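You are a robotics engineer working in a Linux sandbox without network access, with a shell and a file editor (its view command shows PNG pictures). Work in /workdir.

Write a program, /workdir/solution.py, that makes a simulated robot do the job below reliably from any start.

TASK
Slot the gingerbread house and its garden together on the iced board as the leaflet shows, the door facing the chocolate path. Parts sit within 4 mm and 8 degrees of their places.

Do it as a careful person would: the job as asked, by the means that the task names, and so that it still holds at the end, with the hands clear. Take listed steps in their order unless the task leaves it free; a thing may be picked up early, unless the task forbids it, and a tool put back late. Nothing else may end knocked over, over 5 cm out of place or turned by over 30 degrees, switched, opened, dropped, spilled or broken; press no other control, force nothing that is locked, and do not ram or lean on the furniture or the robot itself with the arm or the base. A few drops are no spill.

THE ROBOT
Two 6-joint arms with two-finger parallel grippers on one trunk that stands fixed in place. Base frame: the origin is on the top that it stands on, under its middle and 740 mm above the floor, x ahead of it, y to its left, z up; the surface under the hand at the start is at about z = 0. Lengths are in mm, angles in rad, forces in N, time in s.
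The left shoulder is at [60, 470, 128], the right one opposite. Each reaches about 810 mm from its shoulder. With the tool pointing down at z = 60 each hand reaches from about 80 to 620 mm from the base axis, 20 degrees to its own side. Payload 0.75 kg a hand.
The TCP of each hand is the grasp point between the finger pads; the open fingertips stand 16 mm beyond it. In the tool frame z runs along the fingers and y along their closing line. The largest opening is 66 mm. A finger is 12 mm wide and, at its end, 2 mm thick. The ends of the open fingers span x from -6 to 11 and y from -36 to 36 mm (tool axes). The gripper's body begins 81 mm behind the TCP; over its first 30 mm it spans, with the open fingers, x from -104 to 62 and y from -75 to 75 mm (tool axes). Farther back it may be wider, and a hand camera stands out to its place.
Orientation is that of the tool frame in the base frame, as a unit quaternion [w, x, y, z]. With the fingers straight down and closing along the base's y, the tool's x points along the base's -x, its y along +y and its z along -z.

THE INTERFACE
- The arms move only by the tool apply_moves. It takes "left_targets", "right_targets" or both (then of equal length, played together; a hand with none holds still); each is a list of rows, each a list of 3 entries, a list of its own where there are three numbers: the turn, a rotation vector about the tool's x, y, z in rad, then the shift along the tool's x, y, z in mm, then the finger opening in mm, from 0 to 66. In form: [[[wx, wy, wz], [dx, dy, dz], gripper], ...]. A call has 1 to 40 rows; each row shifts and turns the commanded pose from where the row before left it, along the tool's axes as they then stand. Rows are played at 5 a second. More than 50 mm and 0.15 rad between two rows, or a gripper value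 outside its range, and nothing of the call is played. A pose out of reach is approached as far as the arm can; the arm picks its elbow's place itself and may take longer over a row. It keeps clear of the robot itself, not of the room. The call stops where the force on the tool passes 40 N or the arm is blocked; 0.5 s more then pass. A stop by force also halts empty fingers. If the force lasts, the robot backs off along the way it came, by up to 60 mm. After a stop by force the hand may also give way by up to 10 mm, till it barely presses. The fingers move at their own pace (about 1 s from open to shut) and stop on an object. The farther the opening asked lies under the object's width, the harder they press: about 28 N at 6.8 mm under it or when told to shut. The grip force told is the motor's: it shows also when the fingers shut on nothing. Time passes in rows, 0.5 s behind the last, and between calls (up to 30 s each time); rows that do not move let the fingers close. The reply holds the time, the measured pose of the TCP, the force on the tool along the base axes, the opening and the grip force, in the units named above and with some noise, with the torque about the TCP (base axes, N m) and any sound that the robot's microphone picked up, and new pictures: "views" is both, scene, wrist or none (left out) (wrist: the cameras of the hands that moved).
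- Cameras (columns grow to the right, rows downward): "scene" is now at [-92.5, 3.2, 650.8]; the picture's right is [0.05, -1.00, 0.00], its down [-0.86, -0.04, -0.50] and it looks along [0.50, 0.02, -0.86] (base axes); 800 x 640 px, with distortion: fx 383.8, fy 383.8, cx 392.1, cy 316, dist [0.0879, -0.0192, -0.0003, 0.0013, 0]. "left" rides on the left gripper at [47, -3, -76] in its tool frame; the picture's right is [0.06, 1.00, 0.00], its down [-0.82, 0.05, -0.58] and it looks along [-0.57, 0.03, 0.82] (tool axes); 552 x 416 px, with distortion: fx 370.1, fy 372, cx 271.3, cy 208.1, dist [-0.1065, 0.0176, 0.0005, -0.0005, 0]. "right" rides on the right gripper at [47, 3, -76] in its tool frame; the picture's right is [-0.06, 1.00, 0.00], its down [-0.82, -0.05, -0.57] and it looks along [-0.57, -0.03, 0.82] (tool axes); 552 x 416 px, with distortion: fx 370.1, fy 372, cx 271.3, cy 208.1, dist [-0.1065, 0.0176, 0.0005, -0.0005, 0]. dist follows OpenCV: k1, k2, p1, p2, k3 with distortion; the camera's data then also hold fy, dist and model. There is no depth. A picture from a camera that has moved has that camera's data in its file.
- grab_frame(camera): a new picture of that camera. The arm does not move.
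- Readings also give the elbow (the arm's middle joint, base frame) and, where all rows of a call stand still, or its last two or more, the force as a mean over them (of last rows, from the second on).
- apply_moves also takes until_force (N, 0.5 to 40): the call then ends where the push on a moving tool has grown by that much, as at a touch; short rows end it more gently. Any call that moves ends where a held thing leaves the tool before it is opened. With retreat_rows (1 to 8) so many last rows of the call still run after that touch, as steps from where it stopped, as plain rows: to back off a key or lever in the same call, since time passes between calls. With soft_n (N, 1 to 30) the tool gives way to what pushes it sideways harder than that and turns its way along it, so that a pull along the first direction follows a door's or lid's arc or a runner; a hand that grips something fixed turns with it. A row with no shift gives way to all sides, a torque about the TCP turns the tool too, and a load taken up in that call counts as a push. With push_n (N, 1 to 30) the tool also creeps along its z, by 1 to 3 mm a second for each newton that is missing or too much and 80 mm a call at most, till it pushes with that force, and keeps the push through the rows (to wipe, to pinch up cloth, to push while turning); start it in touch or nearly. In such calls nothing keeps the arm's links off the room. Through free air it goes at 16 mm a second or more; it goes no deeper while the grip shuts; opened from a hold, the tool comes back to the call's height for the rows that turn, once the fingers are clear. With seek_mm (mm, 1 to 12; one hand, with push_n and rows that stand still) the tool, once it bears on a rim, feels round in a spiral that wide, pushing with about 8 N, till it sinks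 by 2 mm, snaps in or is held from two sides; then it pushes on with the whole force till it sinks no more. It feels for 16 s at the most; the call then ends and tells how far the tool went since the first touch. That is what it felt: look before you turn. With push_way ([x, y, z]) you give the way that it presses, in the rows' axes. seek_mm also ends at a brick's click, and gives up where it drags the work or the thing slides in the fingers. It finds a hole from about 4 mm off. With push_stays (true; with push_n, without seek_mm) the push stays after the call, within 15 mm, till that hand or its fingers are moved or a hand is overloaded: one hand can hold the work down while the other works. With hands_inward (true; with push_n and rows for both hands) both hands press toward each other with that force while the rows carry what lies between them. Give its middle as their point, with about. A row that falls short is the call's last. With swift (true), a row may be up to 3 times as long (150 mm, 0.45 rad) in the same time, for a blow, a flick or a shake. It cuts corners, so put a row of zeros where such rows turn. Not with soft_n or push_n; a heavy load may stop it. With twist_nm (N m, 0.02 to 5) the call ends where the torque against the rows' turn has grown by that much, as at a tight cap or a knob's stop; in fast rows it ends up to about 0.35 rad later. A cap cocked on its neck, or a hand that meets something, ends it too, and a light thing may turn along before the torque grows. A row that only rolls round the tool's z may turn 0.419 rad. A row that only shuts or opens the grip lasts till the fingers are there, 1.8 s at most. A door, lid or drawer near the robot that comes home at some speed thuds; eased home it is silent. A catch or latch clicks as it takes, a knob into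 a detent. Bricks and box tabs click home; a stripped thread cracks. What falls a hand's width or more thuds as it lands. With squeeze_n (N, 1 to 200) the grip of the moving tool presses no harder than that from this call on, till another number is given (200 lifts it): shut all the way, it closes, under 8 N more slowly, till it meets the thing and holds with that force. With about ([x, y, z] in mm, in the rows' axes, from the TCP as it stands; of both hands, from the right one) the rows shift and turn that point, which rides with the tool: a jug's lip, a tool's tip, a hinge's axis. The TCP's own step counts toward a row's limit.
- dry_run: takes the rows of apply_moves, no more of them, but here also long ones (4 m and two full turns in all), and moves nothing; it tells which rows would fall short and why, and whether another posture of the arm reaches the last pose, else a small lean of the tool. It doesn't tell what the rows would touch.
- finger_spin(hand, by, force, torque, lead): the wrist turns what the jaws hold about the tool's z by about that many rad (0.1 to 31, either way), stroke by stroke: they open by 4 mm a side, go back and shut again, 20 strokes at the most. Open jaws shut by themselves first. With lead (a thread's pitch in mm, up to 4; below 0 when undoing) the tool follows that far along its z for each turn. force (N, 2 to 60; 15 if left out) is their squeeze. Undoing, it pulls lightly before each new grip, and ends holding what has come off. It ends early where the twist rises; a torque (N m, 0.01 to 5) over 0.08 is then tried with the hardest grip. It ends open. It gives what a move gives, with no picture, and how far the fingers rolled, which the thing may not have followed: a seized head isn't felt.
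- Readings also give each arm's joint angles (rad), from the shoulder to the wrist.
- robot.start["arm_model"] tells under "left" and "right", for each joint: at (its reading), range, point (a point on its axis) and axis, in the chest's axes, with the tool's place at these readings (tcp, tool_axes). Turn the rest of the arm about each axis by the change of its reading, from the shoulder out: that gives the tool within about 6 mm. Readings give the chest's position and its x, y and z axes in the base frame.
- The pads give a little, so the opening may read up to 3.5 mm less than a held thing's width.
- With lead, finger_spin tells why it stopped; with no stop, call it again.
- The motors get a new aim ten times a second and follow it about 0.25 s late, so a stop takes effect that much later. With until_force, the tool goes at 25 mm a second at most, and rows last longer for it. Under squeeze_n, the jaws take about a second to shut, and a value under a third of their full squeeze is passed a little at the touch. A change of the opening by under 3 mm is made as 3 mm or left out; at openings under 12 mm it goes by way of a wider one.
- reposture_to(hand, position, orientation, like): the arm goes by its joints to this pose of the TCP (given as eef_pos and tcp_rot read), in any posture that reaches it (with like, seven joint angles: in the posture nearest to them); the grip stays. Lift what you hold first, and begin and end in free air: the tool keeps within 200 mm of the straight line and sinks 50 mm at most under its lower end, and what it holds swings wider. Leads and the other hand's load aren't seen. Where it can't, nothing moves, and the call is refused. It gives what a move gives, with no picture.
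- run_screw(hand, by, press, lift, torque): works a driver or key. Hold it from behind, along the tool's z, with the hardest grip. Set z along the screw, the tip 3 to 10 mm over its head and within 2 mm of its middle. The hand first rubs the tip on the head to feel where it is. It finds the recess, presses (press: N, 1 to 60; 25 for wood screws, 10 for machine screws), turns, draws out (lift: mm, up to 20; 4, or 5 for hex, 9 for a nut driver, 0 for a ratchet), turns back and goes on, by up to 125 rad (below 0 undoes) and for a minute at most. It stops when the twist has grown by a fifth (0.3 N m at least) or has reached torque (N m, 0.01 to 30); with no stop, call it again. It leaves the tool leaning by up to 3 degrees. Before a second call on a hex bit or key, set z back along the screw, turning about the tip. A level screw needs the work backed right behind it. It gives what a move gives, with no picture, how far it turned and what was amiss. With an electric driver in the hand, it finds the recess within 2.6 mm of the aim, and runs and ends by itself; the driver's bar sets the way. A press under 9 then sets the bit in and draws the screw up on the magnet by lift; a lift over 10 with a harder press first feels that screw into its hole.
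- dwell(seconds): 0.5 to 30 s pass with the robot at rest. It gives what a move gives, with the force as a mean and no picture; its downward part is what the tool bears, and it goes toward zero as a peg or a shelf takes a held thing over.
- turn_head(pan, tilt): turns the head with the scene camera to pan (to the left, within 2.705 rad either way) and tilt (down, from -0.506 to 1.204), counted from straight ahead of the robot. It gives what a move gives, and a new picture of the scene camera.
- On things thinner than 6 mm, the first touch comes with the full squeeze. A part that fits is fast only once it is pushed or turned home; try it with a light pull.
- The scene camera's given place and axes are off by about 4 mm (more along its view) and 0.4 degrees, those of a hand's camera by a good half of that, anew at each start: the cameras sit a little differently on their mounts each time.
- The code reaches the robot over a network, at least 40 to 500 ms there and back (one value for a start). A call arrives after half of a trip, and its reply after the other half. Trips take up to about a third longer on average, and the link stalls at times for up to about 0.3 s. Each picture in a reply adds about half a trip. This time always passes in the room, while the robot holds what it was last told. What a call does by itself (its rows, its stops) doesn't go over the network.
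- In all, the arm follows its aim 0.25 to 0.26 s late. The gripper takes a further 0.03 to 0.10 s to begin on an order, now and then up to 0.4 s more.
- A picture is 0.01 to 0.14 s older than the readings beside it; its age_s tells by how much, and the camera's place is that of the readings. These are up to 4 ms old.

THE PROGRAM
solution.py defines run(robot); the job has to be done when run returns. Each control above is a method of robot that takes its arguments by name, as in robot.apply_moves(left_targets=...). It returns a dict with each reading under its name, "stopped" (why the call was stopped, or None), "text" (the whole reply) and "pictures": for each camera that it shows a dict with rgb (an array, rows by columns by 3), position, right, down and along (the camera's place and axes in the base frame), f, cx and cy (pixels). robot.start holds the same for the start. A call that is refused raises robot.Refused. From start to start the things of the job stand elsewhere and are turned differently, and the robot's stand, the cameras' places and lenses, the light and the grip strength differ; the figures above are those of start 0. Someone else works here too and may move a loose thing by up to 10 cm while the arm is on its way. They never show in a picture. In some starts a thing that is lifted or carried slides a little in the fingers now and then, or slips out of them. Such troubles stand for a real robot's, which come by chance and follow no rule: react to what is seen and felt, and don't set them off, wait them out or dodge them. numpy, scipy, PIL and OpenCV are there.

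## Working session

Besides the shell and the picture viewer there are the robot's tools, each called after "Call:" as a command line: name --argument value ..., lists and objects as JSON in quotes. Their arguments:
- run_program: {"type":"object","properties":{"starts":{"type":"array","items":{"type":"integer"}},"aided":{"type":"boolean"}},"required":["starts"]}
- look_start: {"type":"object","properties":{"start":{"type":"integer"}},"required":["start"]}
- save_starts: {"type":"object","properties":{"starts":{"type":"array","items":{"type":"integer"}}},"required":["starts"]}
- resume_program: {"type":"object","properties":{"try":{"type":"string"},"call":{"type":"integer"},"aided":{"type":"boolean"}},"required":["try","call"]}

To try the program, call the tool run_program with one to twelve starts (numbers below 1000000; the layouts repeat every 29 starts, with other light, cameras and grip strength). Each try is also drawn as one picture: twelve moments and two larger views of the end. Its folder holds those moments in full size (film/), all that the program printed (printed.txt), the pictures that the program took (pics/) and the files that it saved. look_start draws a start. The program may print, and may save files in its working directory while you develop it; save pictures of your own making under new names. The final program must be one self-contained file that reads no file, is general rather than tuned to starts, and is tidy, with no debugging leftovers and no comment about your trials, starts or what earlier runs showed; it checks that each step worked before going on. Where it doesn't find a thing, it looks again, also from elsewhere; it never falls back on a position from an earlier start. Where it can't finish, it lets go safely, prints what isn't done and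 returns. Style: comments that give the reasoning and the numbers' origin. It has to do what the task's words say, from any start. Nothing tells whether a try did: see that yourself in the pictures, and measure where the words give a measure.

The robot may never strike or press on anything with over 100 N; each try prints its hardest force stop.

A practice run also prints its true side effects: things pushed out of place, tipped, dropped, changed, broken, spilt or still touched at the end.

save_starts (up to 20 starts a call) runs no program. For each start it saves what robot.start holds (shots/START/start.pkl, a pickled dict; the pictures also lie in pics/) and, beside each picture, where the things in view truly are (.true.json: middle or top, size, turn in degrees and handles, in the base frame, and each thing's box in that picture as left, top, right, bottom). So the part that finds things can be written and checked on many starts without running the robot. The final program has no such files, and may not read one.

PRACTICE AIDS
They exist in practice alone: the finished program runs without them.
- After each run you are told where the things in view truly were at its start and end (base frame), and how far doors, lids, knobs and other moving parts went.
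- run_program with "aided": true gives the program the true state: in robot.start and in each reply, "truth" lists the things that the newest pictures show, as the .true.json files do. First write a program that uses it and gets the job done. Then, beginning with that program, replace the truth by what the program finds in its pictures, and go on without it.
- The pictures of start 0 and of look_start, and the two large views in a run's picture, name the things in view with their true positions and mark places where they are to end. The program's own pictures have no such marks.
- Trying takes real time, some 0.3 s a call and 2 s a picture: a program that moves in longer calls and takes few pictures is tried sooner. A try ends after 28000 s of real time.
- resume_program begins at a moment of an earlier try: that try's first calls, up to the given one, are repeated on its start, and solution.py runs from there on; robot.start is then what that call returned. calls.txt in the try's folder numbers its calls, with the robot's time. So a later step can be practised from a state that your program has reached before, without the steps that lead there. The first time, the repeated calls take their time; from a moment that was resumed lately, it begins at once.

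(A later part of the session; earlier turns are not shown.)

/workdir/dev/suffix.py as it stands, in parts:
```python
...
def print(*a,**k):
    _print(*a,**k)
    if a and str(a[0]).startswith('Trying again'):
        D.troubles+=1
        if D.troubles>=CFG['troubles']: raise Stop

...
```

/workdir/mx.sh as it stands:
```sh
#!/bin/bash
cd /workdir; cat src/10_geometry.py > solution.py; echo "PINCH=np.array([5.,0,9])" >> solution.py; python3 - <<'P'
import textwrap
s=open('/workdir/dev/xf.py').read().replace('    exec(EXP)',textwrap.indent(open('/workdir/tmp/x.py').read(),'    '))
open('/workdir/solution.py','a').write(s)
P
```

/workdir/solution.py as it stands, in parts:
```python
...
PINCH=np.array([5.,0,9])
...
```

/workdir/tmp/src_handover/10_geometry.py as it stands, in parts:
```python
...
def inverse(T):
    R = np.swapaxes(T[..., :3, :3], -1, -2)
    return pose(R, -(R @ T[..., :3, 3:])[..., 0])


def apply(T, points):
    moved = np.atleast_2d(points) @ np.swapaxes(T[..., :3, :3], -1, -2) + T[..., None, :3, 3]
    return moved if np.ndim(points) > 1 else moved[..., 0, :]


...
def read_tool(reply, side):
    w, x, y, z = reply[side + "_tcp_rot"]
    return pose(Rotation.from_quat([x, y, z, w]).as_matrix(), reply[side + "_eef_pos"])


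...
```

```bash
cd /workdir && cat > dev/xf.py <<'E'
def run(robot):
    np.set_printoptions(suppress=True,precision=1,linewidth=200)
    S='left' if robot.start['left_finger_gap']<robot.start['right_finger_gap'] else 'right'
    T0=read_tool(robot.start,S)
    def show(tag,r):
        bad='heard' in r['text']
        print(tag,r['t'],apply(inverse(T0)@read_tool(r,S),PINCH)-PINCH,'gap',r[S+'_finger_gap'],'F',r[S+'_finger_force'],'f',T0[:3,:3].T@r[S+'_ft_force'],r['stopped'] or '','CRASH'*bad)
        return bad
    def mv(d,o=0,n=1,**k): return robot.apply_moves(**{S+'_targets':[[[0,0,0],list(map(float,d)),o]]*n},**k)
    def go(o,sq=200,ns=(4,)):
        for n in ns:
            r=mv((0,0,0),o,n,squeeze_n=sq);print('%.1f/%.0f'%(r[S+'_finger_gap'],r[S+'_finger_force']),'CRASH'*('heard' in r['text']),end='')
            if 'heard' in r['text']: raise SystemExit
        return r
    show('start '+S,robot.start)
    exec(EXP)
E
cat > tmp/x.py <<'E'
try:
  for o,sq in ((5.5,200),(4.5,200),(0,6),(0,12),(0,200)):
    print(o,sq,end=': ')
    for k in range(14):
        mv((0,0,0),18+k*.7,4);go(o,sq,(7,))
    print()
except SystemExit: pass
E
./mx.sh
```

```text
(no output)
```

Call:
resume_program --try "022_start21" --call 90

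```text
start 21: the program ran to its end; ended at 576 s after 140 calls; force stops 0; side effects: gb wall is still touched; picture: runs/040_start21/film.png
truly, at the start (base frame, mm): iced house board middle [314.0, 43.0, 13.0], turned -89.0 degrees; gingerbread side wall middle [320.0, 396.0, 54.0], turned -84.0 degrees; door gable middle [370.0, 402.0, 67.0], turned -84.0 degrees; gingerbread roof panel middle [265.0, -325.0, 32.0], turned 0.0 degrees; biscuit tree middle [433.0, 288.0, 56.0], turned -84.0 degrees; biscuit fence middle [415.0, -197.0, 33.0], turned -90.0 degrees; lollipop middle [310.0, -169.0, 45.0], turned -90.0 degrees; gingerbread side wall middle [270.0, 391.0, 54.0], turned -84.0 degrees; window gable middle [419.0, 408.0, 67.0], turned -84.0 degrees; gingerbread roof panel middle [385.0, -325.0, 32.0], turned 0.0 degrees; biscuit tree middle [383.0, 283.0, 56.0], turned -84.0 degrees; biscuit fence middle [365.0, -197.0, 33.0], turned -90.0 degrees; lollipop middle [310.0, -222.0, 45.0], turned -90.0 degrees; gingerbread chimney middle [245.0, -195.0, 41.0], turned -90.0 degrees; gingerbread man middle [333.0, 277.0, 54.0], turned -84.0 degrees; biscuit snowman middle [284.0, 272.0, 54.0], turned -84.0 degrees
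truly, at the end (base frame, mm): iced house board middle [314.0, 43.0, 13.0], turned -89.0 degrees; gingerbread side wall middle [320.0, 396.0, 54.0], turned -84.0 degrees; door gable middle [370.0, 402.0, 67.0], turned -84.0 degrees; gingerbread roof panel middle [265.0, -325.0, 32.0], turned 0.0 degrees; biscuit tree middle [433.0, 288.0, 56.0], turned -84.0 degrees; biscuit fence middle [415.0, -197.0, 33.0], turned -90.0 degrees; lollipop middle [310.0, -169.0, 45.0], turned -90.0 degrees; gingerbread side wall middle [269.0, 392.0, 54.0], turned -83.0 degrees; window gable middle [419.0, 408.0, 67.0], turned -84.0 degrees; gingerbread roof panel middle [385.0, -325.0, 32.0], turned 0.0 degrees; biscuit tree middle [383.0, 283.0, 56.0], turned -84.0 degrees; biscuit fence middle [365.0, -197.0, 33.0], turned -90.0 degrees; lollipop middle [310.0, -222.0, 45.0], turned -90.0 degrees; gingerbread chimney middle [245.0, -195.0, 41.0], turned -90.0 degrees; gingerbread man middle [333.0, 277.0, 54.0], turned -84.0 degrees; biscuit snowman middle [284.0, 272.0, 54.0], turned -84.0 degrees
start left 273.9 [-0.  0. -0.] gap 24.5 F 0.1 f [ 0.9  0.7 -4.6]  
5.5 200: 6.8/20 6.8/19 6.8/19 6.8/19 6.8/19 6.8/19 6.8/19 6.8/19 6.8/19 6.8/19 6.8/19 6.8/19 6.8/19 6.8/19 
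4.5 200: 6.8/21 6.8/19 6.8/19 6.8/19 6.8/18 6.8/19 6.8/18 6.8/19 6.8/18 6.8/18 6.8/18 6.8/19 6.8/19 6.8/19 
0 6: 6.8/17 7.1/9 7.1/6 6.8/18 6.8/17 7.1/6 7.5/6 6.8/16 6.8/18 7.1/9 7.1/7 7.5/6 6.8/18 6.8/16 
0 12: 6.5/21 6.5/19 6.8/16 6.8/12 6.8/16 6.5/21 6.8/19 6.5/19 6.8/17 6.8/13 6.8/16 6.5/21 6.5/19 6.8/14 
0 200: 6.1/25 6.1/25 6.1/25 6.1/25 6.1/25 6.1/25 6.1/25 6.1/25 6.1/25 6.1/25 6.1/25 6.1/25 6.1/24 6.1/25
```

```bash
cd /workdir && cat > tmp/x.py <<'E'
try:
  for o,sq in ((0,6),(0,12),(0,200)):
    print(o,sq,end=': ')
    for k in range(12):
        mv((0,0,0),18+k*.7,4);r=go(o,sq,(7,))
    print()
  show('shut',r)
  for k in range(24):
    if show('push %.1f'%(k*.7+.7),mv((0,.7,0),0,1)): break
except SystemExit: pass
E
./mx.sh
```

```text
(no output)
```

Call:
resume_program --try "031_start0" --call 331

```text
start 0: the program ran to its end; ended at 717 s after 4 calls; force stops 0; side effects: gb fence broken; gb fence broken; picture: runs/041_start0/film.png
truly, at the start (base frame, mm): iced house board middle [325.0, 35.0, 13.0], turned -90.0 degrees; gingerbread side wall middle [299.0, 388.0, 54.0], turned -80.0 degrees; door gable middle [348.0, 396.0, 67.0], turned -80.0 degrees; gingerbread roof panel middle [265.0, -364.0, 32.0], turned 7.0 degrees; biscuit tree middle [418.0, 286.0, 56.0], turned -80.0 degrees; biscuit fence middle [399.0, -218.0, 33.0], turned -83.0 degrees; lollipop middle [267.0, -155.0, 5.0], turned 137.0 degrees; gingerbread side wall middle [250.0, 379.0, 54.0], turned -80.0 degrees; window gable middle [398.0, 405.0, 67.0], turned -80.0 degrees; gingerbread roof panel middle [384.0, -349.0, 32.0], turned 7.0 degrees; biscuit tree middle [369.0, 278.0, 56.0], turned -80.0 degrees; biscuit fence middle [349.0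, -224.0, 33.0], turned -83.0 degrees; lollipop middle [390.0, -118.0, 31.0], turned 138.0 degrees; gingerbread chimney middle [295.0, -227.0, 41.0], turned -94.0 degrees; gingerbread man middle [319.0, 269.0, 54.0], turned -80.0 degrees; biscuit snowman middle [270.0, 261.0, 54.0], turned -80.0 degrees
truly, at the end (base frame, mm): iced house board middle [325.0, 35.0, 13.0], turned -90.0 degrees; gingerbread side wall middle [299.0, 388.0, 54.0], turned -80.0 degrees; door gable middle [348.0, 396.0, 67.0], turned -80.0 degrees; gingerbread roof panel middle [265.0, -364.0, 32.0], turned 7.0 degrees; biscuit tree middle [418.0, 286.0, 56.0], turned -80.0 degrees; biscuit fence middle [-14650.0, 4050.0, -60715.0], turned -83.0 degrees; lollipop middle [250.0, 2.0, 51.0], turned -91.0 degrees; gingerbread side wall middle [250.0, 379.0, 54.0], turned -80.0 degrees; window gable middle [398.0, 405.0, 67.0], turned -80.0 degrees; gingerbread roof panel middle [384.0, -349.0, 32.0], turned 7.0 degrees; biscuit tree middle [369.0, 278.0, 56.0], turned -80.0 degrees; biscuit fence middle [-14650.0, 10050.0, -60715.0], turned -84.0 degrees; lollipop middle [250.0, 71.0, 51.0], turned -89.0 degrees; gingerbread chimney middle [295.0, -227.0, 41.0], turned -94.0 degrees; gingerbread man middle [319.0, 269.0, 54.0], turned -80.0 degrees; biscuit snowman middle [270.0, 261.0, 54.0], turned -80.0 degrees
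start right 708.5 [-0. -0. -0.] gap 25.6 F 0.1 f [-2.5 -6.2 -1.3]  
0 6: 7.2/13 0.0/0 CRASH
```

```bash
cd /workdir && grep -v '^$' runs/011*/printed.txt | cut -c1-260 | tail -22; echo ...; for r in 024 025 026 027 028 029 030; do echo == $r; grep -v '^$' runs/$r*/printed.txt | cut -c1-200 | tail -7; done
```

```text
185 face_panel left t 385.3 cmd [281.9 -14.7 226.5] err [-4.2  0.7 -1. ] [-0.   0.4 -0.3] None [-3.3, 8.5, -1.1] 50.0
186 face_panel left t 387.4 cmd [346.5 -34.  198.5] err [-4.3 -2.2 -1.4] [0.4 0.5 0.1] None [-10.9, 8.9, -0.7] 50.0
187  left t 389.7 cmd [279.4 123.8 233.3] err [-1.2 -5.1 -7.9] [ 0.1  1.1 -0.8] None [7.6, -6.0, 0.0] 50.0
188  right t 391.1 cmd [ 194.5 -124.6  231.5] err [ 2.7  0.6 -9.9] [-1.1  0.7  0.2] None [4.6, 11.9, 4.2] 19.0
189  right t 393.4 cmd [ 149.7 -145.4   54.6] err [3.5 4.7 8.3] [ 1.6 -0.3 -0.2] None [5.2, 4.9, 14.7] 19.4
190 sq right t 395.2 cmd [ 149.7 -145.4   54.6] err [3.3 4.5 8.1] [ 1.5 -0.5 -0.2] None [4.2, 3.8, 15.3] 19.4
SQ gingerbread roof panel 9 8.1 19.4 []
191 sq right t 397.0 cmd [ 149.7 -145.4   54.6] err [3.2 4.3 8. ] [ 1.5 -0.5 -0.2] None [3.6, 3.7, 15.2] 19.4
SQ gingerbread roof panel 12 12.0 19.4 []
192 sq right t 398.8 cmd [ 149.7 -145.4   54.6] err [3.1 4.2 7.9] [ 1.5 -0.5 -0.2] None [4.2, 5.1, 16.2] 19.4
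SQ gingerbread roof panel 15 15.0 19.4 []
193 sq right t 400.7 cmd [ 149.7 -145.4   54.6] err [3.  4.  7.7] [ 1.5 -0.5 -0.2] None [4.0, 3.5, 15.6] 19.4
SQ gingerbread roof panel 18 14.9 19.4 []
194 sq right t 402.5 cmd [ 149.7 -145.4   54.6] err [3.  3.9 7.8] [ 1.5 -0.5 -0.2] None [2.7, 3.4, 14.3] 18.7
SQ gingerbread roof panel 21 18.5 18.7 []
195 sq right t 404.4 cmd [ 149.7 -145.4   54.6] err [3.  4.  8.2] [ 1.6 -0.5 -0. ] None [2.3, 3.0, 16.1] 16.7
SQ gingerbread roof panel 24 24.1 16.7 []
196 sq right t 406.2 cmd [ 149.7 -145.4   54.6] err [2.9 3.9 8.2] [ 1.7 -0.5 -0.1] None [4.0, 4.2, 15.6] 16.3
SQ gingerbread roof panel 200 23.1 16.3 []
197  right t 408.6 cmd [ 149.7 -145.4   54.6] err [3.1 4.2 7.8] [ 1.8 -0.5 -0.3] None [1.9, 2.7, 12.3] 50.0
SQ drop []
198  right t 410.9 cmd [ 194.5 -124.6  231.5] err [ -0.4   0.5 -13. ] [-1.6  0.9 -0.4] None [0.2, 1.2, -6.9] 50.3
...
== 024
('right', 13, 3) 889.8 ('l', 7.8, 8.1, [1.8, -0.5, -1.1], [314.1, 11.5, 257.9]) ('r', 13.9, 0.0, [-1.4, -6.6, 0.4], [252.5, -54.5, 235.2]) None []
('right', 0, 2) 891.3 ('l', 7.8, 7.4, [1.3, -0.3, -1.4], [314.2, 11.6, 258.0]) ('r', 7.8, 9.0, [-1.6, -6.7, 1.8], [252.7, -54.3, 235.4]) None []
('right', 0, 2) 892.4 ('l', 7.8, 8.0, [2.1, -0.8, -0.2], [314.3, 11.7, 258.1]) ('r', 7.8, 9.2, [-1.4, -7.1, 1.3], [252.8, -54.2, 235.6]) None []
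('right', 0, 2) 893.4 ('l', 7.8, 8.1, [1.5, -1.0, 0.0], [314.4, 11.8, 258.1]) ('r', 7.8, 9.2, [-2.1, -6.4, 1.1], [252.9, -54.1, 235.7]) None []
('right', 0, 2) 894.4 ('l', 7.8, 7.9, [1.7, -0.1, -1.0], [314.4, 11.8, 258.2]) ('r', 7.8, 9.6, [-1.5, -6.1, 1.7], [252.9, -54.1, 235.6]) None []
('right', 0, 2) 895.5 ('l', 7.8, 8.1, [1.2, 0.4, -1.1], [314.5, 11.9, 258.3]) ('r', 7.8, 8.6, [-2.1, -6.1, 1.6], [253.0, -54.0, 235.6]) None []
('right', 0, 1) 896.3 ('l', 7.8, 7.6, [1.8, 1.0, -0.2], [314.6, 11.9, 258.3]) ('r', 7.8, 8.9, [-1.1, -6.3, 1.4], [253.1, -54.0, 235.7]) None []
== 025
start 887.1 ('l', 7.8, 8.2, [1.7, -1.0, -1.5], [314.1, 11.5, 257.8]) ('r', 24.1, 0.1, [-2.3, -9.1, 1.0], [252.5, -55.8, 235.6]) None []
('right', 0, 7) 890.2 ('l', 10.9, 6.4, [1.0, -1.7, 0.1], [314.1, 11.6, 257.9]) ('r', 8.8, 5.6, [-1.8, -7.0, -0.3], [252.5, -54.3, 235.3]) None ['heard: crash']
('right', 0, 2) 891.2 ('l', 10.9, 6.4, [1.5, -2.1, -0.4], [314.1, 11.6, 257.9]) ('r', 8.8, 5.9, [-1.7, -6.0, -0.3], [252.6, -54.1, 235.5]) None []
== 026
start 887.1 ('l', 7.8, 8.2, [1.7, -1.0, -1.5], [314.1, 11.5, 257.8]) ('r', 24.1, 0.1, [-2.3, -9.1, 1.0], [252.5, -55.8, 235.6]) None []
('right', 0, 7) 890.2 ('l', 7.8, 8.1, [1.8, -0.3, -1.2], [314.3, 11.7, 258.0]) ('r', 7.8, 4.9, [-1.5, -7.5, 0.5], [252.6, -54.2, 235.4]) None []
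('right', 0, 2) 891.2 ('l', 7.8, 7.7, [1.4, -0.9, -0.8], [314.4, 11.8, 258.1]) ('r', 7.8, 4.7, [-1.4, -6.1, 0.8], [252.7, -54.1, 235.5]) None []
== 027
sq 2 at [ 0.8 -0.4  0.6]: 5.9/4.2 CRASH 
== 028
[2.8 5.3 3.9] [ 0.1 -0.4 -0.1] 7.8 8.1 [1.1, -1.3, 0.0] [-0.1, 0.5, -8.0] None 
[2.8 7.  4.3] [ 0.1 -0.4 -0.1] 7.8 7.5 [0.4, -1.2, -1.5] [0.1, 0.9, -8.0] None 
[2.8 8.2 4.6] [ 0.1 -0.4 -0.1] 7.8 7.7 [0.3, -0.8, 0.1] [0.1, 0.0, -7.9] None 
[3.5 9.2 4.8] [ 0.1 -0.5 -0.1] 7.8 8.0 [1.5, -1.0, -0.4] [-1.4, -0.9, -9.1] None 
[ 3.3 10.4  4.8] [ 0.2 -0.6  0.2] 7.8 7.7 [0.6, -1.2, 0.7] [-0.3, 0.9, -9.3] None 
[ 3.  11.3  4.5] [ 0.1 -0.9  0.2] 7.8 8.2 [0.9, -0.9, 0.9] [0.6, 1.9, -10.6] None 
[ 2.9 12.4  4.2] [-0.1 -1.3  0. ] 7.8 8.4 [0.6, -1.2, 0.0] [1.0, 2.2, -10.3] None 
== 029
sq 6 to 7: 6.4/6.0(8.8) CRASH 
== 030
sq 3 [12.5, 9.3] to 6: 8.3/0.0(13.9) 7.7/0.1(9.9) 7.9/9.2(7.8) | 7.6/0.1(13.6) 8.1/0.1(9.5) 6.1/15.1(8.5) CRASH
```

Call:
resume_program --try "023_start21" --call 465

```text
start 21: the program ran to its end; ended at 874 s after 50 calls; force stops 0; side effects: gb tree broken; bit~0/0 is still touched; bit~0/4 is still touched; bit~0/5 is still touched; picture: runs/042_start21/film.png
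truly, at the start (base frame, mm): iced house board middle [314.0, 43.0, 13.0], turned -89.0 degrees; gingerbread side wall middle [320.0, 396.0, 54.0], turned -84.0 degrees; door gable middle [370.0, 402.0, 67.0], turned -84.0 degrees; gingerbread roof panel middle [265.0, -325.0, 32.0], turned 0.0 degrees; biscuit tree middle [433.0, 288.0, 56.0], turned -84.0 degrees; biscuit fence middle [415.0, -197.0, 33.0], turned -90.0 degrees; lollipop middle [310.0, -169.0, 45.0], turned -90.0 degrees; gingerbread side wall middle [270.0, 391.0, 54.0], turned -84.0 degrees; window gable middle [419.0, 408.0, 67.0], turned -84.0 degrees; gingerbread roof panel middle [385.0, -325.0, 32.0], turned 0.0 degrees; biscuit tree middle [383.0, 283.0, 56.0], turned -84.0 degrees; biscuit fence middle [365.0, -197.0, 33.0], turned -90.0 degrees; lollipop middle [310.0, -222.0, 45.0], turned -90.0 degrees; gingerbread chimney middle [245.0, -195.0, 41.0], turned -90.0 degrees; gingerbread man middle [333.0, 277.0, 54.0], turned -84.0 degrees; biscuit snowman middle [284.0, 272.0, 54.0], turned -84.0 degrees
truly, at the end (base frame, mm): iced house board middle [314.0, 43.0, 13.0], turned -89.0 degrees; gingerbread side wall middle [350.0, -2.0, 60.0], turned -179.0 degrees; door gable middle [310.0, 43.0, 85.0], turned 91.0 degrees; gingerbread roof panel middle [350.0, 90.0, 127.0], turned 90.0 degrees; biscuit tree middle [-14651.0, 3044.0, -60692.0], turned -83.0 degrees; biscuit fence middle [415.0, -197.0, 33.0], turned -90.0 degrees; lollipop middle [310.0, -169.0, 45.0], turned -90.0 degrees; gingerbread side wall middle [349.0, 88.0, 60.0], turned -179.0 degrees; window gable middle [390.0, 44.0, 85.0], turned -89.0 degrees; gingerbread roof panel middle [351.0, -3.0, 127.0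], turned -90.0 degrees; biscuit tree middle [383.0, 282.0, 56.0], turned -82.0 degrees; biscuit fence middle [365.0, -197.0, 33.0], turned -90.0 degrees; lollipop middle [310.0, -222.0, 45.0], turned -90.0 degrees; gingerbread chimney middle [245.0, -195.0, 41.0], turned -90.0 degrees; gingerbread man middle [333.0, 276.0, 54.0], turned -83.0 degrees; biscuit snowman middle [283.0, 271.0, 54.0], turned -82.0 degrees
start left 761.2 [-0. -0. -0.] gap 23.8 F 0.1 f [ 1.8 -4.6 -1.8]  
0 6: 7.5/12 7.8/8 7.8/6 7.8/6 7.1/18 7.5/15 7.8/6 7.5/19 7.5/19 7.5/15 7.8/6 7.8/4 
0 12: 7.5/19 7.5/20 7.5/19 7.5/20 7.5/12 7.5/19 7.5/20 7.5/20 7.5/17 7.5/17 7.5/14 7.5/20 
0 200: 8.5/25 CRASH
```

```bash
cd /workdir && cat > tmp/x.py <<'E'
mv((0,0,-10),26,5)
G=lambda r:'%.1f'%r[S+'_finger_gap']
r=robot.grab_frame(camera=S);print([k for k in r if k!='pictures']);print(r['text'][:600])
r=mv((0,0,0),20,4);print(r['text'])
sg=1
for sq in (200,6):
  for w,o in ((20,14),(20,10),(20,7),(20,6),(20,5),(12,6),(12,5),(12,3),(40,5),(60,30)):
    print(sq,w,o,end=': ')
    for k in range(4):
        a=mv((0,0,0),w,6,squeeze_n=200);sg=-sg
        b=mv((0,0,sg*1.),o,1,squeeze_n=sq);c=robot.dwell(seconds=.5);d=robot.dwell(seconds=1)
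        print('%s>%s(%.1f),%s,%s'%(G(a),G(b),b['t']-a['t'],G(c),G(d)),end=' | ')
    print()
E
./mx.sh
```

```text
(no output)
```

Call:
resume_program --try "031_start0" --call 272

```text
start 0: the program ran to its end; ended at 1074 s after 323 calls; force stops 0; side effects: none; picture: runs/043_start0/film.png
truly, at the start (base frame, mm): iced house board middle [325.0, 35.0, 13.0], turned -90.0 degrees; gingerbread side wall middle [299.0, 388.0, 54.0], turned -80.0 degrees; door gable middle [348.0, 396.0, 67.0], turned -80.0 degrees; gingerbread roof panel middle [265.0, -364.0, 32.0], turned 7.0 degrees; biscuit tree middle [418.0, 286.0, 56.0], turned -80.0 degrees; biscuit fence middle [399.0, -218.0, 33.0], turned -83.0 degrees; lollipop middle [267.0, -155.0, 5.0], turned 137.0 degrees; gingerbread side wall middle [250.0, 379.0, 54.0], turned -80.0 degrees; window gable middle [398.0, 405.0, 67.0], turned -80.0 degrees; gingerbread roof panel middle [384.0, -349.0, 32.0], turned 7.0 degrees; biscuit tree middle [369.0, 278.0, 56.0], turned -80.0 degrees; biscuit fence middle [349.0, -224.0, 33.0], turned -83.0 degrees; lollipop middle [390.0, -118.0, 31.0], turned 138.0 degrees; gingerbread chimney middle [295.0, -227.0, 41.0], turned -94.0 degrees; gingerbread man middle [319.0, 269.0, 54.0], turned -80.0 degrees; biscuit snowman middle [270.0, 261.0, 54.0], turned -80.0 degrees
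truly, at the end (base frame, mm): iced house board middle [325.0, 35.0, 13.0], turned -90.0 degrees; gingerbread side wall middle [299.0, 388.0, 54.0], turned -80.0 degrees; door gable middle [348.0, 396.0, 67.0], turned -80.0 degrees; gingerbread roof panel middle [265.0, -364.0, 32.0], turned 7.0 degrees; biscuit tree middle [418.0, 286.0, 56.0], turned -80.0 degrees; biscuit fence middle [399.0, -218.0, 33.0], turned -83.0 degrees; lollipop middle [250.0, 2.0, 51.0], turned -91.0 degrees; gingerbread side wall middle [250.0, 379.0, 54.0], turned -80.0 degrees; window gable middle [398.0, 405.0, 67.0], turned -80.0 degrees; gingerbread roof panel middle [384.0, -349.0, 32.0], turned 7.0 degrees; biscuit tree middle [369.0, 278.0, 56.0], turned -80.0 degrees; biscuit fence middle [349.0, -224.0, 33.0], turned -83.0 degrees; lollipop middle [250.0, 71.0, 51.0], turned -89.0 degrees; gingerbread chimney middle [295.0, -227.0, 41.0], turned -94.0 degrees; gingerbread man middle [319.0, 269.0, 54.0], turned -80.0 degrees; biscuit snowman middle [270.0, 261.0, 54.0], turned -80.0 degrees
0
right_joint angles: [0.499, 0.223, 0.0, 1.766, 0.276, 1.105, -1.36]
right_elbow: [169.0, -410.9, 407.1]
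right joints allow a turn about the tool's z of: [4.363, -1.571]
chest position: [-0.1, 0.0, 128.0]
chest axes: [[1.0, 0.0, 0.0], [0.0, 1.0, 0.0], [0.0, 0.0, 1.0]]
head pan, tilt: [0.0, 1.002]
200 20 14: 20.4>13.6(1.3),13.6,13.6 | 19.6>13.6(1.4),13.6,13.6 | 19.6>13.6(1.3),13.6,13.6 | 19.6>13.6(1.3),13.6,13.6 | 
200 20 10: 19.6>9.0(1.4),9.0,9.0 | 20.0>10.0(1.3),10.0,10.0 | 20.0>10.0(0.9),10.0,10.0 | 20.0>10.0(1.3),10.0,10.0 | 
200 20 7: 20.0>6.2(0.9),6.2,6.2 | 20.2>6.4(1.3),6.4,6.4 | 20.4>6.8(1.4),6.8,6.8 | 19.6>7.4(1.3),7.4,7.4 | 
200 20 6: 20.4>6.8(1.4),6.8,6.8 | 19.8>5.6(0.9),5.6,5.6 | 19.6>5.2(1.3),5.2,5.2 | 20.4>6.4(1.4),6.4,6.4 | 
200 20 5: 19.6>5.0(1.4),5.0,5.0 | 20.0>6.0(1.3),6.0,6.0 | 20.0>6.0(0.9),6.0,6.0 | 20.0>4.0(1.3),4.0,4.0 | 
200 12 6: 12.0>6.0(1.4),6.0,6.0 | 12.0>6.0(1.4),6.0,6.0 | 12.0>6.2(1.3),6.2,6.2 | 12.2>6.4(0.9),6.4,6.4 | 
200 12 5: 12.4>4.8(1.3),4.8,4.8 | 11.8>5.6(1.4),5.6,5.6 | 11.6>5.0(1.3),5.0,5.0 | 12.0>4.2(0.9),4.2,4.2 | 
200 12 3: 12.2>2.4(1.4),2.4,2.4 | 12.4>3.0(1.4),3.0,3.0 | 12.0>4.0(1.4),4.0,4.0 | 12.0>4.0(1.4),4.0,4.0 | 
200 40 5: 39.8>5.8(0.9),5.8,5.8 | 39.8>5.6(1.3),5.6,5.6 | 39.6>5.0(0.9),5.0,5.0 | 40.0>4.2(1.4),4.2,4.2 | 
200 60 30: 59.8>29.8(1.3),29.8,29.8 | 59.8>29.8(1.4),29.8,29.8 | 59.8>29.8(1.3),29.8,29.8 | 59.8>29.8(0.9),29.8,29.8 | 
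6 20 14: 19.8>12.8(1.4),12.8,12.8 | 19.8>12.8(1.3),12.8,12.8 | 19.8>13.8(0.9),13.8,13.8 | 19.8>13.8(1.3),13.8,13.8 | 
6 20 10: 19.8>9.6(1.4),9.6,9.6 | 19.6>10.8(1.3),10.8,10.8 | 19.8>10.8(0.9),10.8,10.8 | 19.8>9.6(1.4),9.6,9.6 | 
6 20 7: 20.4>7.6(1.3),8.0,8.0 | 19.8>10.8(0.9),6.0,6.0 | 19.8>5.6(1.3),5.6,5.6 | 19.6>10.6(0.9),6.6,6.6 | 
6 20 6: 19.6>5.4(1.4),5.4,5.4 | 20.4>10.4(0.9),4.8,4.8 | 19.8>5.6(1.4),5.6,5.6 | 19.6>10.6(0.9),5.4,5.4 | 
6 20 5: 20.4>4.8(1.3),4.8,4.8 | 19.8>10.8(0.9),5.6,5.6 | 19.6>5.2(1.3),5.2,5.2 | 20.4>10.4(0.9),4.6,4.6 | 
6 12 6: 11.6>7.2(1.3),7.2,7.2 | 12.4>6.0(1.4),6.0,6.0 | 12.0>5.2(1.4),5.2,5.2 | 12.4>6.6(1.3),6.6,6.6 | 
6 12 5: 11.6>0.0(1.4),4.4,4.4 | 12.4>5.8(1.3),5.8,5.8 | 11.8>4.0(1.4),4.0,4.0 | 12.0>4.8(1.3),4.8,4.8 | 
6 12 3: 11.6>2.0(1.4),2.0,2.0 | 12.0>2.6(1.4),2.6,2.6 | 11.6>2.8(1.3),2.8,2.8 | 11.6>3.2(1.4),3.2,3.2 | 
6 40 5: 40.2>21.2(1.5),4.2,4.2 | 40.2>31.2(0.9),13.2,4.4 | 40.4>22.6(1.4),5.0,5.0 | 40.0>30.0(0.9),12.0,5.0 | 
6 60 30: 60.2>44.2(1.4),32.2,29.2 | 60.2>45.0(1.4),30.4,30.4 | 60.4>51.4(0.9),33.4,30.4 | 60.4>39.6(1.7),30.6,30.6 |
```

```bash
cd /workdir && grep -v '^$' runs/043*/printed.txt | head -24 | cut -c1-330; cat > tmp/x.py <<'E'
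G=lambda r:'%.2f:%.1f/%.0f'%(r['t']-t0,r[S+'_finger_gap'],r[S+'_finger_force'])
r=robot.dry_run(**{S+'_targets':[[[0,0,0],[0,0,1],20]]});print(list(r),r['text'][:300])
sg=1
def poll(n):
    for i in range(n): print(G(robot.grab_frame(camera=S)),end=' ')
for sq,w,o in ((6,40,0),(6,41,0),(6,42,0),(6,43,0),(3,40,0),(3,42,0),(6,40,5.5),(6,41,6.5),(6,42,7),(200,64,5.5),(200,64,4),(200,64,7)):
    print(sq,w,o,end=': ')
    a=mv((0,0,0),w,6,squeeze_n=200);sg=-sg;t0=a['t']
    b=mv((0,0,sg*.5),o,1,squeeze_n=sq);print(G(b),end=' ');poll(14);print()
E
./mx.sh
```

```text
start right 574.5 [0. 0. 0.] gap 26.4 F 0.1 f [-1.3 -4.3 -1. ]  
['stopped', 'text', 'taken']
taken
t: 578.1
left_eef_pos: [195.7, 79.1, 133.9]
left_tcp_rot: [0.333, 0.852, -0.037, 0.403]
left_ft_force: [1.0, 0.2, -0.5]
left_mean force: [-0.11, -0.36, -0.22]
left_moment: [-0.02, -0.01, -0.01]
left_finger_gap: 66.0
left_finger_force: 0.0
left_joint angles: [1.557, -0.023, 0.0, 2.347, -1.7, 0.721, -0.3]
left_elbow: [61.2, 416.9, 428.9]
right_eef_pos: [397.6, -231.0, 92.1]
right_tcp_rot: [-0.074, 0.758, -0.64, -0.103]
right_ft_force: [3.6, 2.6, -2.3]
right_mean force: [3.0, 1.87, -3.53]
right_moment: [-0.1, 0.2, 0.07]
right_finger_gap: 20.4
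right_finger_force: 0.0
right_joint angles: [0.499, 0.223, 0.0, 1.766, 0.276, 1.105, -1.36]
right_elbow: [169.0, -410.9, 407.1]
right joints allow a turn about the tool's z of: [4.363, -1.571]
chest position: [-0.1, 0.0, 128.0]
```

Call:
resume_program --try "022_start21" --call 90

```text
start 21: the program crashed; ended at 279 s after 4 calls; force stops 0; side effects: gb wall is still touched; picture: runs/044_start21/film.png
truly, at the start (base frame, mm): iced house board middle [314.0, 43.0, 13.0], turned -89.0 degrees; gingerbread side wall middle [320.0, 396.0, 54.0], turned -84.0 degrees; door gable middle [370.0, 402.0, 67.0], turned -84.0 degrees; gingerbread roof panel middle [265.0, -325.0, 32.0], turned 0.0 degrees; biscuit tree middle [433.0, 288.0, 56.0], turned -84.0 degrees; biscuit fence middle [415.0, -197.0, 33.0], turned -90.0 degrees; lollipop middle [310.0, -169.0, 45.0], turned -90.0 degrees; gingerbread side wall middle [270.0, 391.0, 54.0], turned -84.0 degrees; window gable middle [419.0, 408.0, 67.0], turned -84.0 degrees; gingerbread roof panel middle [385.0, -325.0, 32.0], turned 0.0 degrees; biscuit tree middle [383.0, 283.0, 56.0], turned -84.0 degrees; biscuit fence middle [365.0, -197.0, 33.0], turned -90.0 degrees; lollipop middle [310.0, -222.0, 45.0], turned -90.0 degrees; gingerbread chimney middle [245.0, -195.0, 41.0], turned -90.0 degrees; gingerbread man middle [333.0, 277.0, 54.0], turned -84.0 degrees; biscuit snowman middle [284.0, 272.0, 54.0], turned -84.0 degrees
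truly, at the end (base frame, mm): iced house board middle [314.0, 43.0, 13.0], turned -89.0 degrees; gingerbread side wall middle [320.0, 396.0, 54.0], turned -84.0 degrees; door gable middle [370.0, 402.0, 67.0], turned -84.0 degrees; gingerbread roof panel middle [265.0, -325.0, 32.0], turned 0.0 degrees; biscuit tree middle [433.0, 288.0, 56.0], turned -84.0 degrees; biscuit fence middle [415.0, -197.0, 33.0], turned -90.0 degrees; lollipop middle [310.0, -169.0, 45.0], turned -90.0 degrees; gingerbread side wall middle [270.0, 391.0, 54.0], turned -83.0 degrees; window gable middle [419.0, 408.0, 67.0], turned -84.0 degrees; gingerbread roof panel middle [385.0, -325.0, 32.0], turned 0.0 degrees; biscuit tree middle [383.0, 283.0, 56.0], turned -84.0 degrees; biscuit fence middle [365.0, -197.0, 33.0], turned -90.0 degrees; lollipop middle [310.0, -222.0, 45.0], turned -90.0 degrees; gingerbread chimney middle [245.0, -195.0, 41.0], turned -90.0 degrees; gingerbread man middle [333.0, 277.0, 54.0], turned -84.0 degrees; biscuit snowman middle [284.0, 272.0, 54.0], turned -84.0 degrees
start left 273.9 [-0.  0. -0.] gap 24.5 F 0.1 f [ 0.9  0.7 -4.6]  
['stopped', 'text', 'every row is in reach', 'pictures'] every row is in reach
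6 40 0: 3.00:7.5/7 Traceback (most recent call last):
  File "<frozen runpy>", line 203, in _run_module_as_main
  File "<frozen runpy>", line 88, in _run_code
  File "solution.py", line 184, in run
    b=mv((0,0,sg*.5),o,1,squeeze_n=sq);print(G(b),end=' ');poll(14);print()
                                                           ~~~~^^^^
  File "solution.py", line 180, in poll
    for i in range(n): print(G(robot.grab_frame(camera=S)),end=' ')
                             ~^^^^^^^^^^^^^^^^^^^^^^^^^^^^
  File "solution.py", line 176, in <lambda>
    G=lambda r:'%.2f:%.1f/%.0f'%(r['t']-t0,r[S+'_finger_gap'],r[S+'_finger_force'])
                                 ~^^^^^
KeyError: 't'
```

```bash
cd /workdir && cat > tmp/x.py <<'E'
try:
  for sq in (200,6,2):
   for o in (8,7.5,7,6.5,6.1,6,5.9,5,4,3,2):
    print(sq,o,end=': ')
    for k in range(7):
        a=mv((0,0,0),14+k*.9,4,squeeze_n=200);print('%.1f>'%a[S+'_finger_gap'],end='');go(o,sq,(1,));r=robot.dwell(seconds=1.5);print('%.1f/%.0f'%(r[S+'_finger_gap'],r[S+'_finger_force']),end='| ')
    print()
except SystemExit: pass
E
./mx.sh
```

```text
(no output)
```

Call:
resume_program --try "022_start21" --call 90

```text
start 21: the program ran to its end; ended at 1476 s after 693 calls; force stops 0; side effects: gb wall is still touched; picture: runs/045_start21/film.png
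truly, at the start (base frame, mm): iced house board middle [314.0, 43.0, 13.0], turned -89.0 degrees; gingerbread side wall middle [320.0, 396.0, 54.0], turned -84.0 degrees; door gable middle [370.0, 402.0, 67.0], turned -84.0 degrees; gingerbread roof panel middle [265.0, -325.0, 32.0], turned 0.0 degrees; biscuit tree middle [433.0, 288.0, 56.0], turned -84.0 degrees; biscuit fence middle [415.0, -197.0, 33.0], turned -90.0 degrees; lollipop middle [310.0, -169.0, 45.0], turned -90.0 degrees; gingerbread side wall middle [270.0, 391.0, 54.0], turned -84.0 degrees; window gable middle [419.0, 408.0, 67.0], turned -84.0 degrees; gingerbread roof panel middle [385.0, -325.0, 32.0], turned 0.0 degrees; biscuit tree middle [383.0, 283.0, 56.0], turned -84.0 degrees; biscuit fence middle [365.0, -197.0, 33.0], turned -90.0 degrees; lollipop middle [310.0, -222.0, 45.0], turned -90.0 degrees; gingerbread chimney middle [245.0, -195.0, 41.0], turned -90.0 degrees; gingerbread man middle [333.0, 277.0, 54.0], turned -84.0 degrees; biscuit snowman middle [284.0, 272.0, 54.0], turned -84.0 degrees
truly, at the end (base frame, mm): iced house board middle [314.0, 43.0, 13.0], turned -89.0 degrees; gingerbread side wall middle [320.0, 397.0, 54.0], turned -84.0 degrees; door gable middle [369.0, 402.0, 67.0], turned -84.0 degrees; gingerbread roof panel middle [265.0, -325.0, 32.0], turned 0.0 degrees; biscuit tree middle [432.0, 288.0, 56.0], turned -84.0 degrees; biscuit fence middle [415.0, -197.0, 33.0], turned -90.0 degrees; lollipop middle [310.0, -169.0, 45.0], turned -90.0 degrees; gingerbread side wall middle [269.0, 391.0, 54.0], turned -83.0 degrees; window gable middle [419.0, 408.0, 67.0], turned -84.0 degrees; gingerbread roof panel middle [385.0, -325.0, 32.0],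 turned 0.0 degrees; biscuit tree middle [383.0, 283.0, 56.0], turned -84.0 degrees; biscuit fence middle [365.0, -197.0, 33.0], turned -90.0 degrees; lollipop middle [310.0, -222.0, 45.0], turned -90.0 degrees; gingerbread chimney middle [245.0, -195.0, 41.0], turned -90.0 degrees; gingerbread man middle [333.0, 277.0, 54.0], turned -84.0 degrees; biscuit snowman middle [283.0, 272.0, 54.0], turned -84.0 degrees
9| 15.3>8.8/0 6.5/20| 16.3>6.5/19 6.5/20| 16.3>7.1/5 7.1/5| 18.0>6.5/21 6.1/20| 18.4>6.5/19 6.5/19| 19.4>7.1/5 7.1/5| 
6 6: 13.9>6.5/20 6.5/20| 15.3>10.9/2 6.5/19| 15.3>9.5/0 6.5/18| 16.3>7.1/6 6.8/5| 18.0>6.5/20 6.5/19| 18.4>6.5/19 6.5/19| 19.4>7.1/5 7.1/5| 
6 5.9: 13.9>6.5/19 6.5/19| 15.3>6.5/12 6.5/12| 15.6>6.8/10 6.8/9| 16.7>6.5/19 6.5/20| 17.3>8.2/0 6.5/19| 18.4>6.5/19 6.5/18| 19.4>7.1/4 7.1/4| 
6 5: 13.9>6.5/19 6.5/19| 15.3>6.5/12 6.5/13| 15.6>6.5/11 6.5/11| 16.7>7.1/4 7.1/4| 18.0>6.5/15 6.5/16| 18.4>6.5/12 6.5/12| 19.7>6.5/20 6.5/19| 
6 4: 14.3>6.5/16 6.5/16| 15.3>6.5/11 6.5/11| 15.6>6.8/10 6.8/9| 16.7>7.1/4 7.1/4| 18.0>6.5/13 6.5/14| 18.4>6.5/12 6.5/12| 19.7>7.1/4 7.1/5| 
6 3: 13.9>6.5/20 6.5/19| 15.3>6.5/13 6.5/13| 15.6>6.8/6 6.8/6| 17.0>6.5/20 6.5/20| 17.3>6.5/19 6.5/19| 18.4>6.5/13 6.5/13| 19.4>7.1/5 7.1/5| 
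6 2: 13.9>6.5/19 6.5/19| 15.3>6.5/13 6.5/12| 15.6>6.5/11 6.5/12| 16.7>7.1/5 7.1/4| 18.0>6.5/15 6.5/15| 18.4>6.5/12 6.5/12| 19.7>6.5/19 6.5/20| 
2 8: 14.3>6.8/6 7.5/0| 14.6>7.1/5 8.2/0| 16.0>8.2/0 8.2/0| 17.0>6.8/6 7.8/0| 17.7>7.5/0 7.5/0| 18.7>7.5/0 7.5/0| 19.4>8.8/0 8.8/0| 
2 7.5: 13.9>7.1/3 7.1/3| 15.3>7.1/2 7.1/3| 16.3>8.5/0 8.5/0| 16.7>6.5/12 7.5/1| 17.3>7.1/5 8.2/0| 19.0>8.2/0 8.2/0| 19.0>7.8/0 7.8/0| 
2 7: 13.9>6.8/7 7.5/0| 14.6>7.1/4 7.1/5| 16.0>8.2/0 8.2/0| 17.0>6.8/6 7.1/2| 17.3>6.8/6 7.1/2| 18.4>6.5/14 7.5/1| 19.4>6.5/12 7.5/0| 
2 6.5: 14.3>6.8/8 6.8/9| 15.0>7.1/4 7.1/4| 16.0>9.9/2 7.1/9| 16.7>6.5/13 7.1/2| 17.3>6.8/6 6.8/6| 19.0>6.5/17 6.1/25| 19.0>6.5/15 7.1/2| 
2 6.1: 14.3>6.5/25 6.1/25| 15.0>7.1/2 7.1/3| 16.0>6.5/14 6.5/15| 16.3>6.5/12 6.5/13| 17.3>6.1/25 6.1/25| 18.0>7.1/2 7.1/3| 19.0>6.5/19 6.1/19| 
2 6: 14.3>6.5/25 6.1/25| 15.0>7.1/3 7.1/3| 16.0>6.5/25 6.1/26| 17.0>6.1/25 6.1/25| 18.0>7.1/2 7.1/3| 18.0>7.1/2 7.1/2| 19.0>6.5/14 6.5/14| 
2 5.9: 14.3>6.5/19 6.1/19| 15.3>7.1/2 7.1/2| 16.3>6.5/15 6.5/14| 16.3>6.5/12 6.5/13| 17.3>6.5/25 6.1/25| 18.0>7.1/2 7.1/3| 19.0>6.5/14 6.5/15| 
2 5: 14.3>6.5/25 7.1/3| 15.0>6.5/15 6.5/15| 15.3>7.1/2 7.1/1| 16.3>6.5/14 6.5/13| 17.3>6.1/3 7.1/2| 18.0>7.1/3 7.1/3| 19.0>6.5/15 6.5/14| 
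2 4: 14.3>6.1/24 7.1/3| 15.0>7.1/3 7.1/2| 16.0>6.5/14 6.5/14| 16.3>6.5/12 6.5/12| 17.3>6.5/25 7.1/3| 18.0>6.5/15 6.5/15| 19.4>6.5/12 6.5/13| 
2 3: 14.6>6.5/25 7.1/4| 15.0>7.1/3 7.1/3| 16.0>6.1/24 7.1/3| 17.0>7.1/2 7.1/2| 17.3>6.1/19 6.1/19| 18.4>7.1/2 7.1/2| 19.0>6.1/25 7.1/3| 
2 2: 13.9>6.1/25 7.1/3| 15.0>7.1/3 7.1/3| 16.0>6.5/15 6.5/15| 16.3>6.5/12 6.5/13| 17.3>6.5/25 7.1/3| 18.0>7.1/2 7.1/2| 19.0>6.5/15 6.5/14|
```

```bash
cd /workdir && grep -v '^$' runs/045*/printed.txt | head -17 | cut -c1-260
```

```text
start left 273.9 [-0.  0. -0.] gap 24.5 F 0.1 f [ 0.9  0.7 -4.6]  
200 8: 14.3>8.8/0 8.8/0| 15.0>7.8/1 7.8/1| 16.0>8.2/0 8.2/0| 17.0>8.2/0 8.2/0| 18.0>8.2/0 8.2/0| 18.0>8.2/0 8.2/0| 19.0>8.5/0 8.5/0| 
200 7.5: 14.6>7.8/2 7.8/2| 15.0>7.8/1 7.8/1| 16.0>8.2/0 8.2/1| 17.0>6.8/17 8.2/1| 18.0>8.2/0 8.2/0| 18.0>7.1/18 8.2/0| 19.0>6.8/17 7.8/2| 
200 7: 13.9>6.8/19 6.8/18| 15.3>7.8/2 7.8/2| 15.6>6.8/19 11.9/0| 17.0>6.8/18 6.8/18| 18.0>7.1/18 6.8/18| 18.0>7.5/4 7.5/4| 19.7>6.8/18 6.8/18| 
200 6.5: 14.3>6.8/18 6.8/18| 15.0>7.5/5 7.5/5| 15.6>6.8/19 6.8/18| 16.7>7.5/4 7.5/4| 17.3>6.8/18 6.8/18| 18.7>7.5/4 7.5/5| 19.4>6.8/18 6.8/18| 
200 6.1: 13.9>7.5/5 7.5/5| 14.6>6.8/18 6.8/18| 15.6>6.8/20 6.8/19| 16.7>7.5/5 7.5/5| 17.3>6.8/18 6.8/18| 18.7>7.5/5 7.5/5| 19.4>6.8/17 6.8/18| 
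200 6: 13.9>6.8/19 6.8/19| 15.0>6.8/19 6.8/19| 15.6>6.8/20 6.8/19| 16.7>6.8/19 6.8/19| 17.7>6.8/19 6.8/19| 18.7>6.8/19 6.8/19| 19.7>6.8/20 6.8/19| 
200 5.9: 13.6>6.8/19 6.8/19| 14.6>6.8/20 6.8/20| 15.6>6.8/19 6.8/20| 16.7>6.8/20 6.8/20| 17.7>6.8/20 6.8/19| 18.7>6.8/20 6.8/19| 19.7>6.8/20 6.8/19| 
200 5: 13.6>6.8/19 6.8/18| 14.6>6.8/18 6.8/18| 15.6>6.8/19 6.8/19| 16.7>6.8/18 6.8/18| 17.7>6.8/18 6.8/18| 18.7>6.8/19 6.8/19| 19.7>6.8/19 6.8/19| 
200 4: 13.6>6.8/20 6.8/20| 14.6>6.8/19 6.8/19| 15.6>6.8/18 6.8/18| 16.7>6.8/17 6.8/18| 17.7>6.8/19 6.8/19| 18.7>6.8/20 6.8/20| 19.7>6.5/20 6.5/20| 
200 3: 13.6>6.5/20 6.5/21| 14.6>6.5/20 6.5/21| 15.6>6.5/21 6.5/21| 16.7>6.5/21 6.5/20| 17.7>6.5/20 6.5/20| 18.7>6.5/20 6.5/20| 19.7>6.5/20 6.5/20| 
200 2: 13.6>6.8/14 6.8/14| 15.0>6.8/13 6.8/14| 16.0>6.8/13 6.8/12| 17.0>6.8/13 6.8/12| 18.0>6.8/13 6.8/14| 19.0>6.8/13 6.8/13| 20.1>6.8/12 6.8/13| 
6 8: 13.9>7.5/3 7.5/3| 14.6>7.8/1 7.8/1| 15.6>9.5/0 9.5/0| 16.7>10.5/0 11.9/2| 17.7>7.8/1 7.8/1| 18.7>9.5/0 9.5/0| 19.7>10.5/0 13.3/0| 
6 7.5: 14.3>7.8/1 7.8/2| 14.6>7.8/1 7.8/1| 15.6>9.2/0 9.2/0| 16.3>7.5/4 7.5/4| 17.3>7.8/1 7.8/1| 18.7>8.8/0 8.8/0| 19.7>7.5/3 7.5/4| 
6 7: 14.3>8.2/0 8.2/0| 15.3>8.8/0 8.8/0| 15.6>12.6/0 7.5/2| 17.0>7.5/3 7.5/3| 17.3>6.8/18 6.8/19| 18.7>12.6/0 8.2/0| 19.0>7.1/8 7.1/8| 
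6 6.5: 14.3>6.8/18 6.8/18| 14.6>6.8/18 6.8/18| 15.6>7.1/10 7.1/10| 17.0>6.8/18 6.8/19| 17.7>6.8/18 6.8/18| 18.7>7.1/9 7.1/9| 19.0>6.8/24 6.5/19| 
6 6.1: 14.3>6.5/18 6.5/19| 15.3>8.8/0 6.5/20| 16.3>6.5/19 6.5/20| 16.3>7.1/5 7.1/5| 18.0>6.5/21 6.1/20| 18.4>6.5/19 6.5/19| 19.4>7.1/5 7.1/5| 
```

```bash
cd /workdir && cat > tmp/x.py <<'E'
def seq(os,sq=200):
    rows=[[[0,0,0],[0,0,.6*(-1)**i],o] for i,o in enumerate(os)]
    if len(rows)%2: rows.append([[0,0,0],[0,0,-.6],os[-1]])
    return robot.apply_moves(**{S+'_targets':rows},squeeze_n=sq)
G=lambda r:'%.1f/%.0f'%(r[S+'_finger_gap'],r[S+'_finger_force'])
for k in (1,2,3):
   for o in (6.5,5.5,4.5,3.5):
    print(k,o,end=': ')
    for j in range(6):
        mv((0,0,0),20,3,squeeze_n=200);a=mv((0,0,0),12+j*1.1,4)
        b=seq([o]*k+[7.3]);r=robot.dwell(seconds=1.5);print('%.1f>%s(%.1f) %s'%(a[S+'_finger_gap'],G(b),b['t']-a['t'],G(r)),end='| ')
    print()
E
./mx.sh
```

```text
(no output)
```

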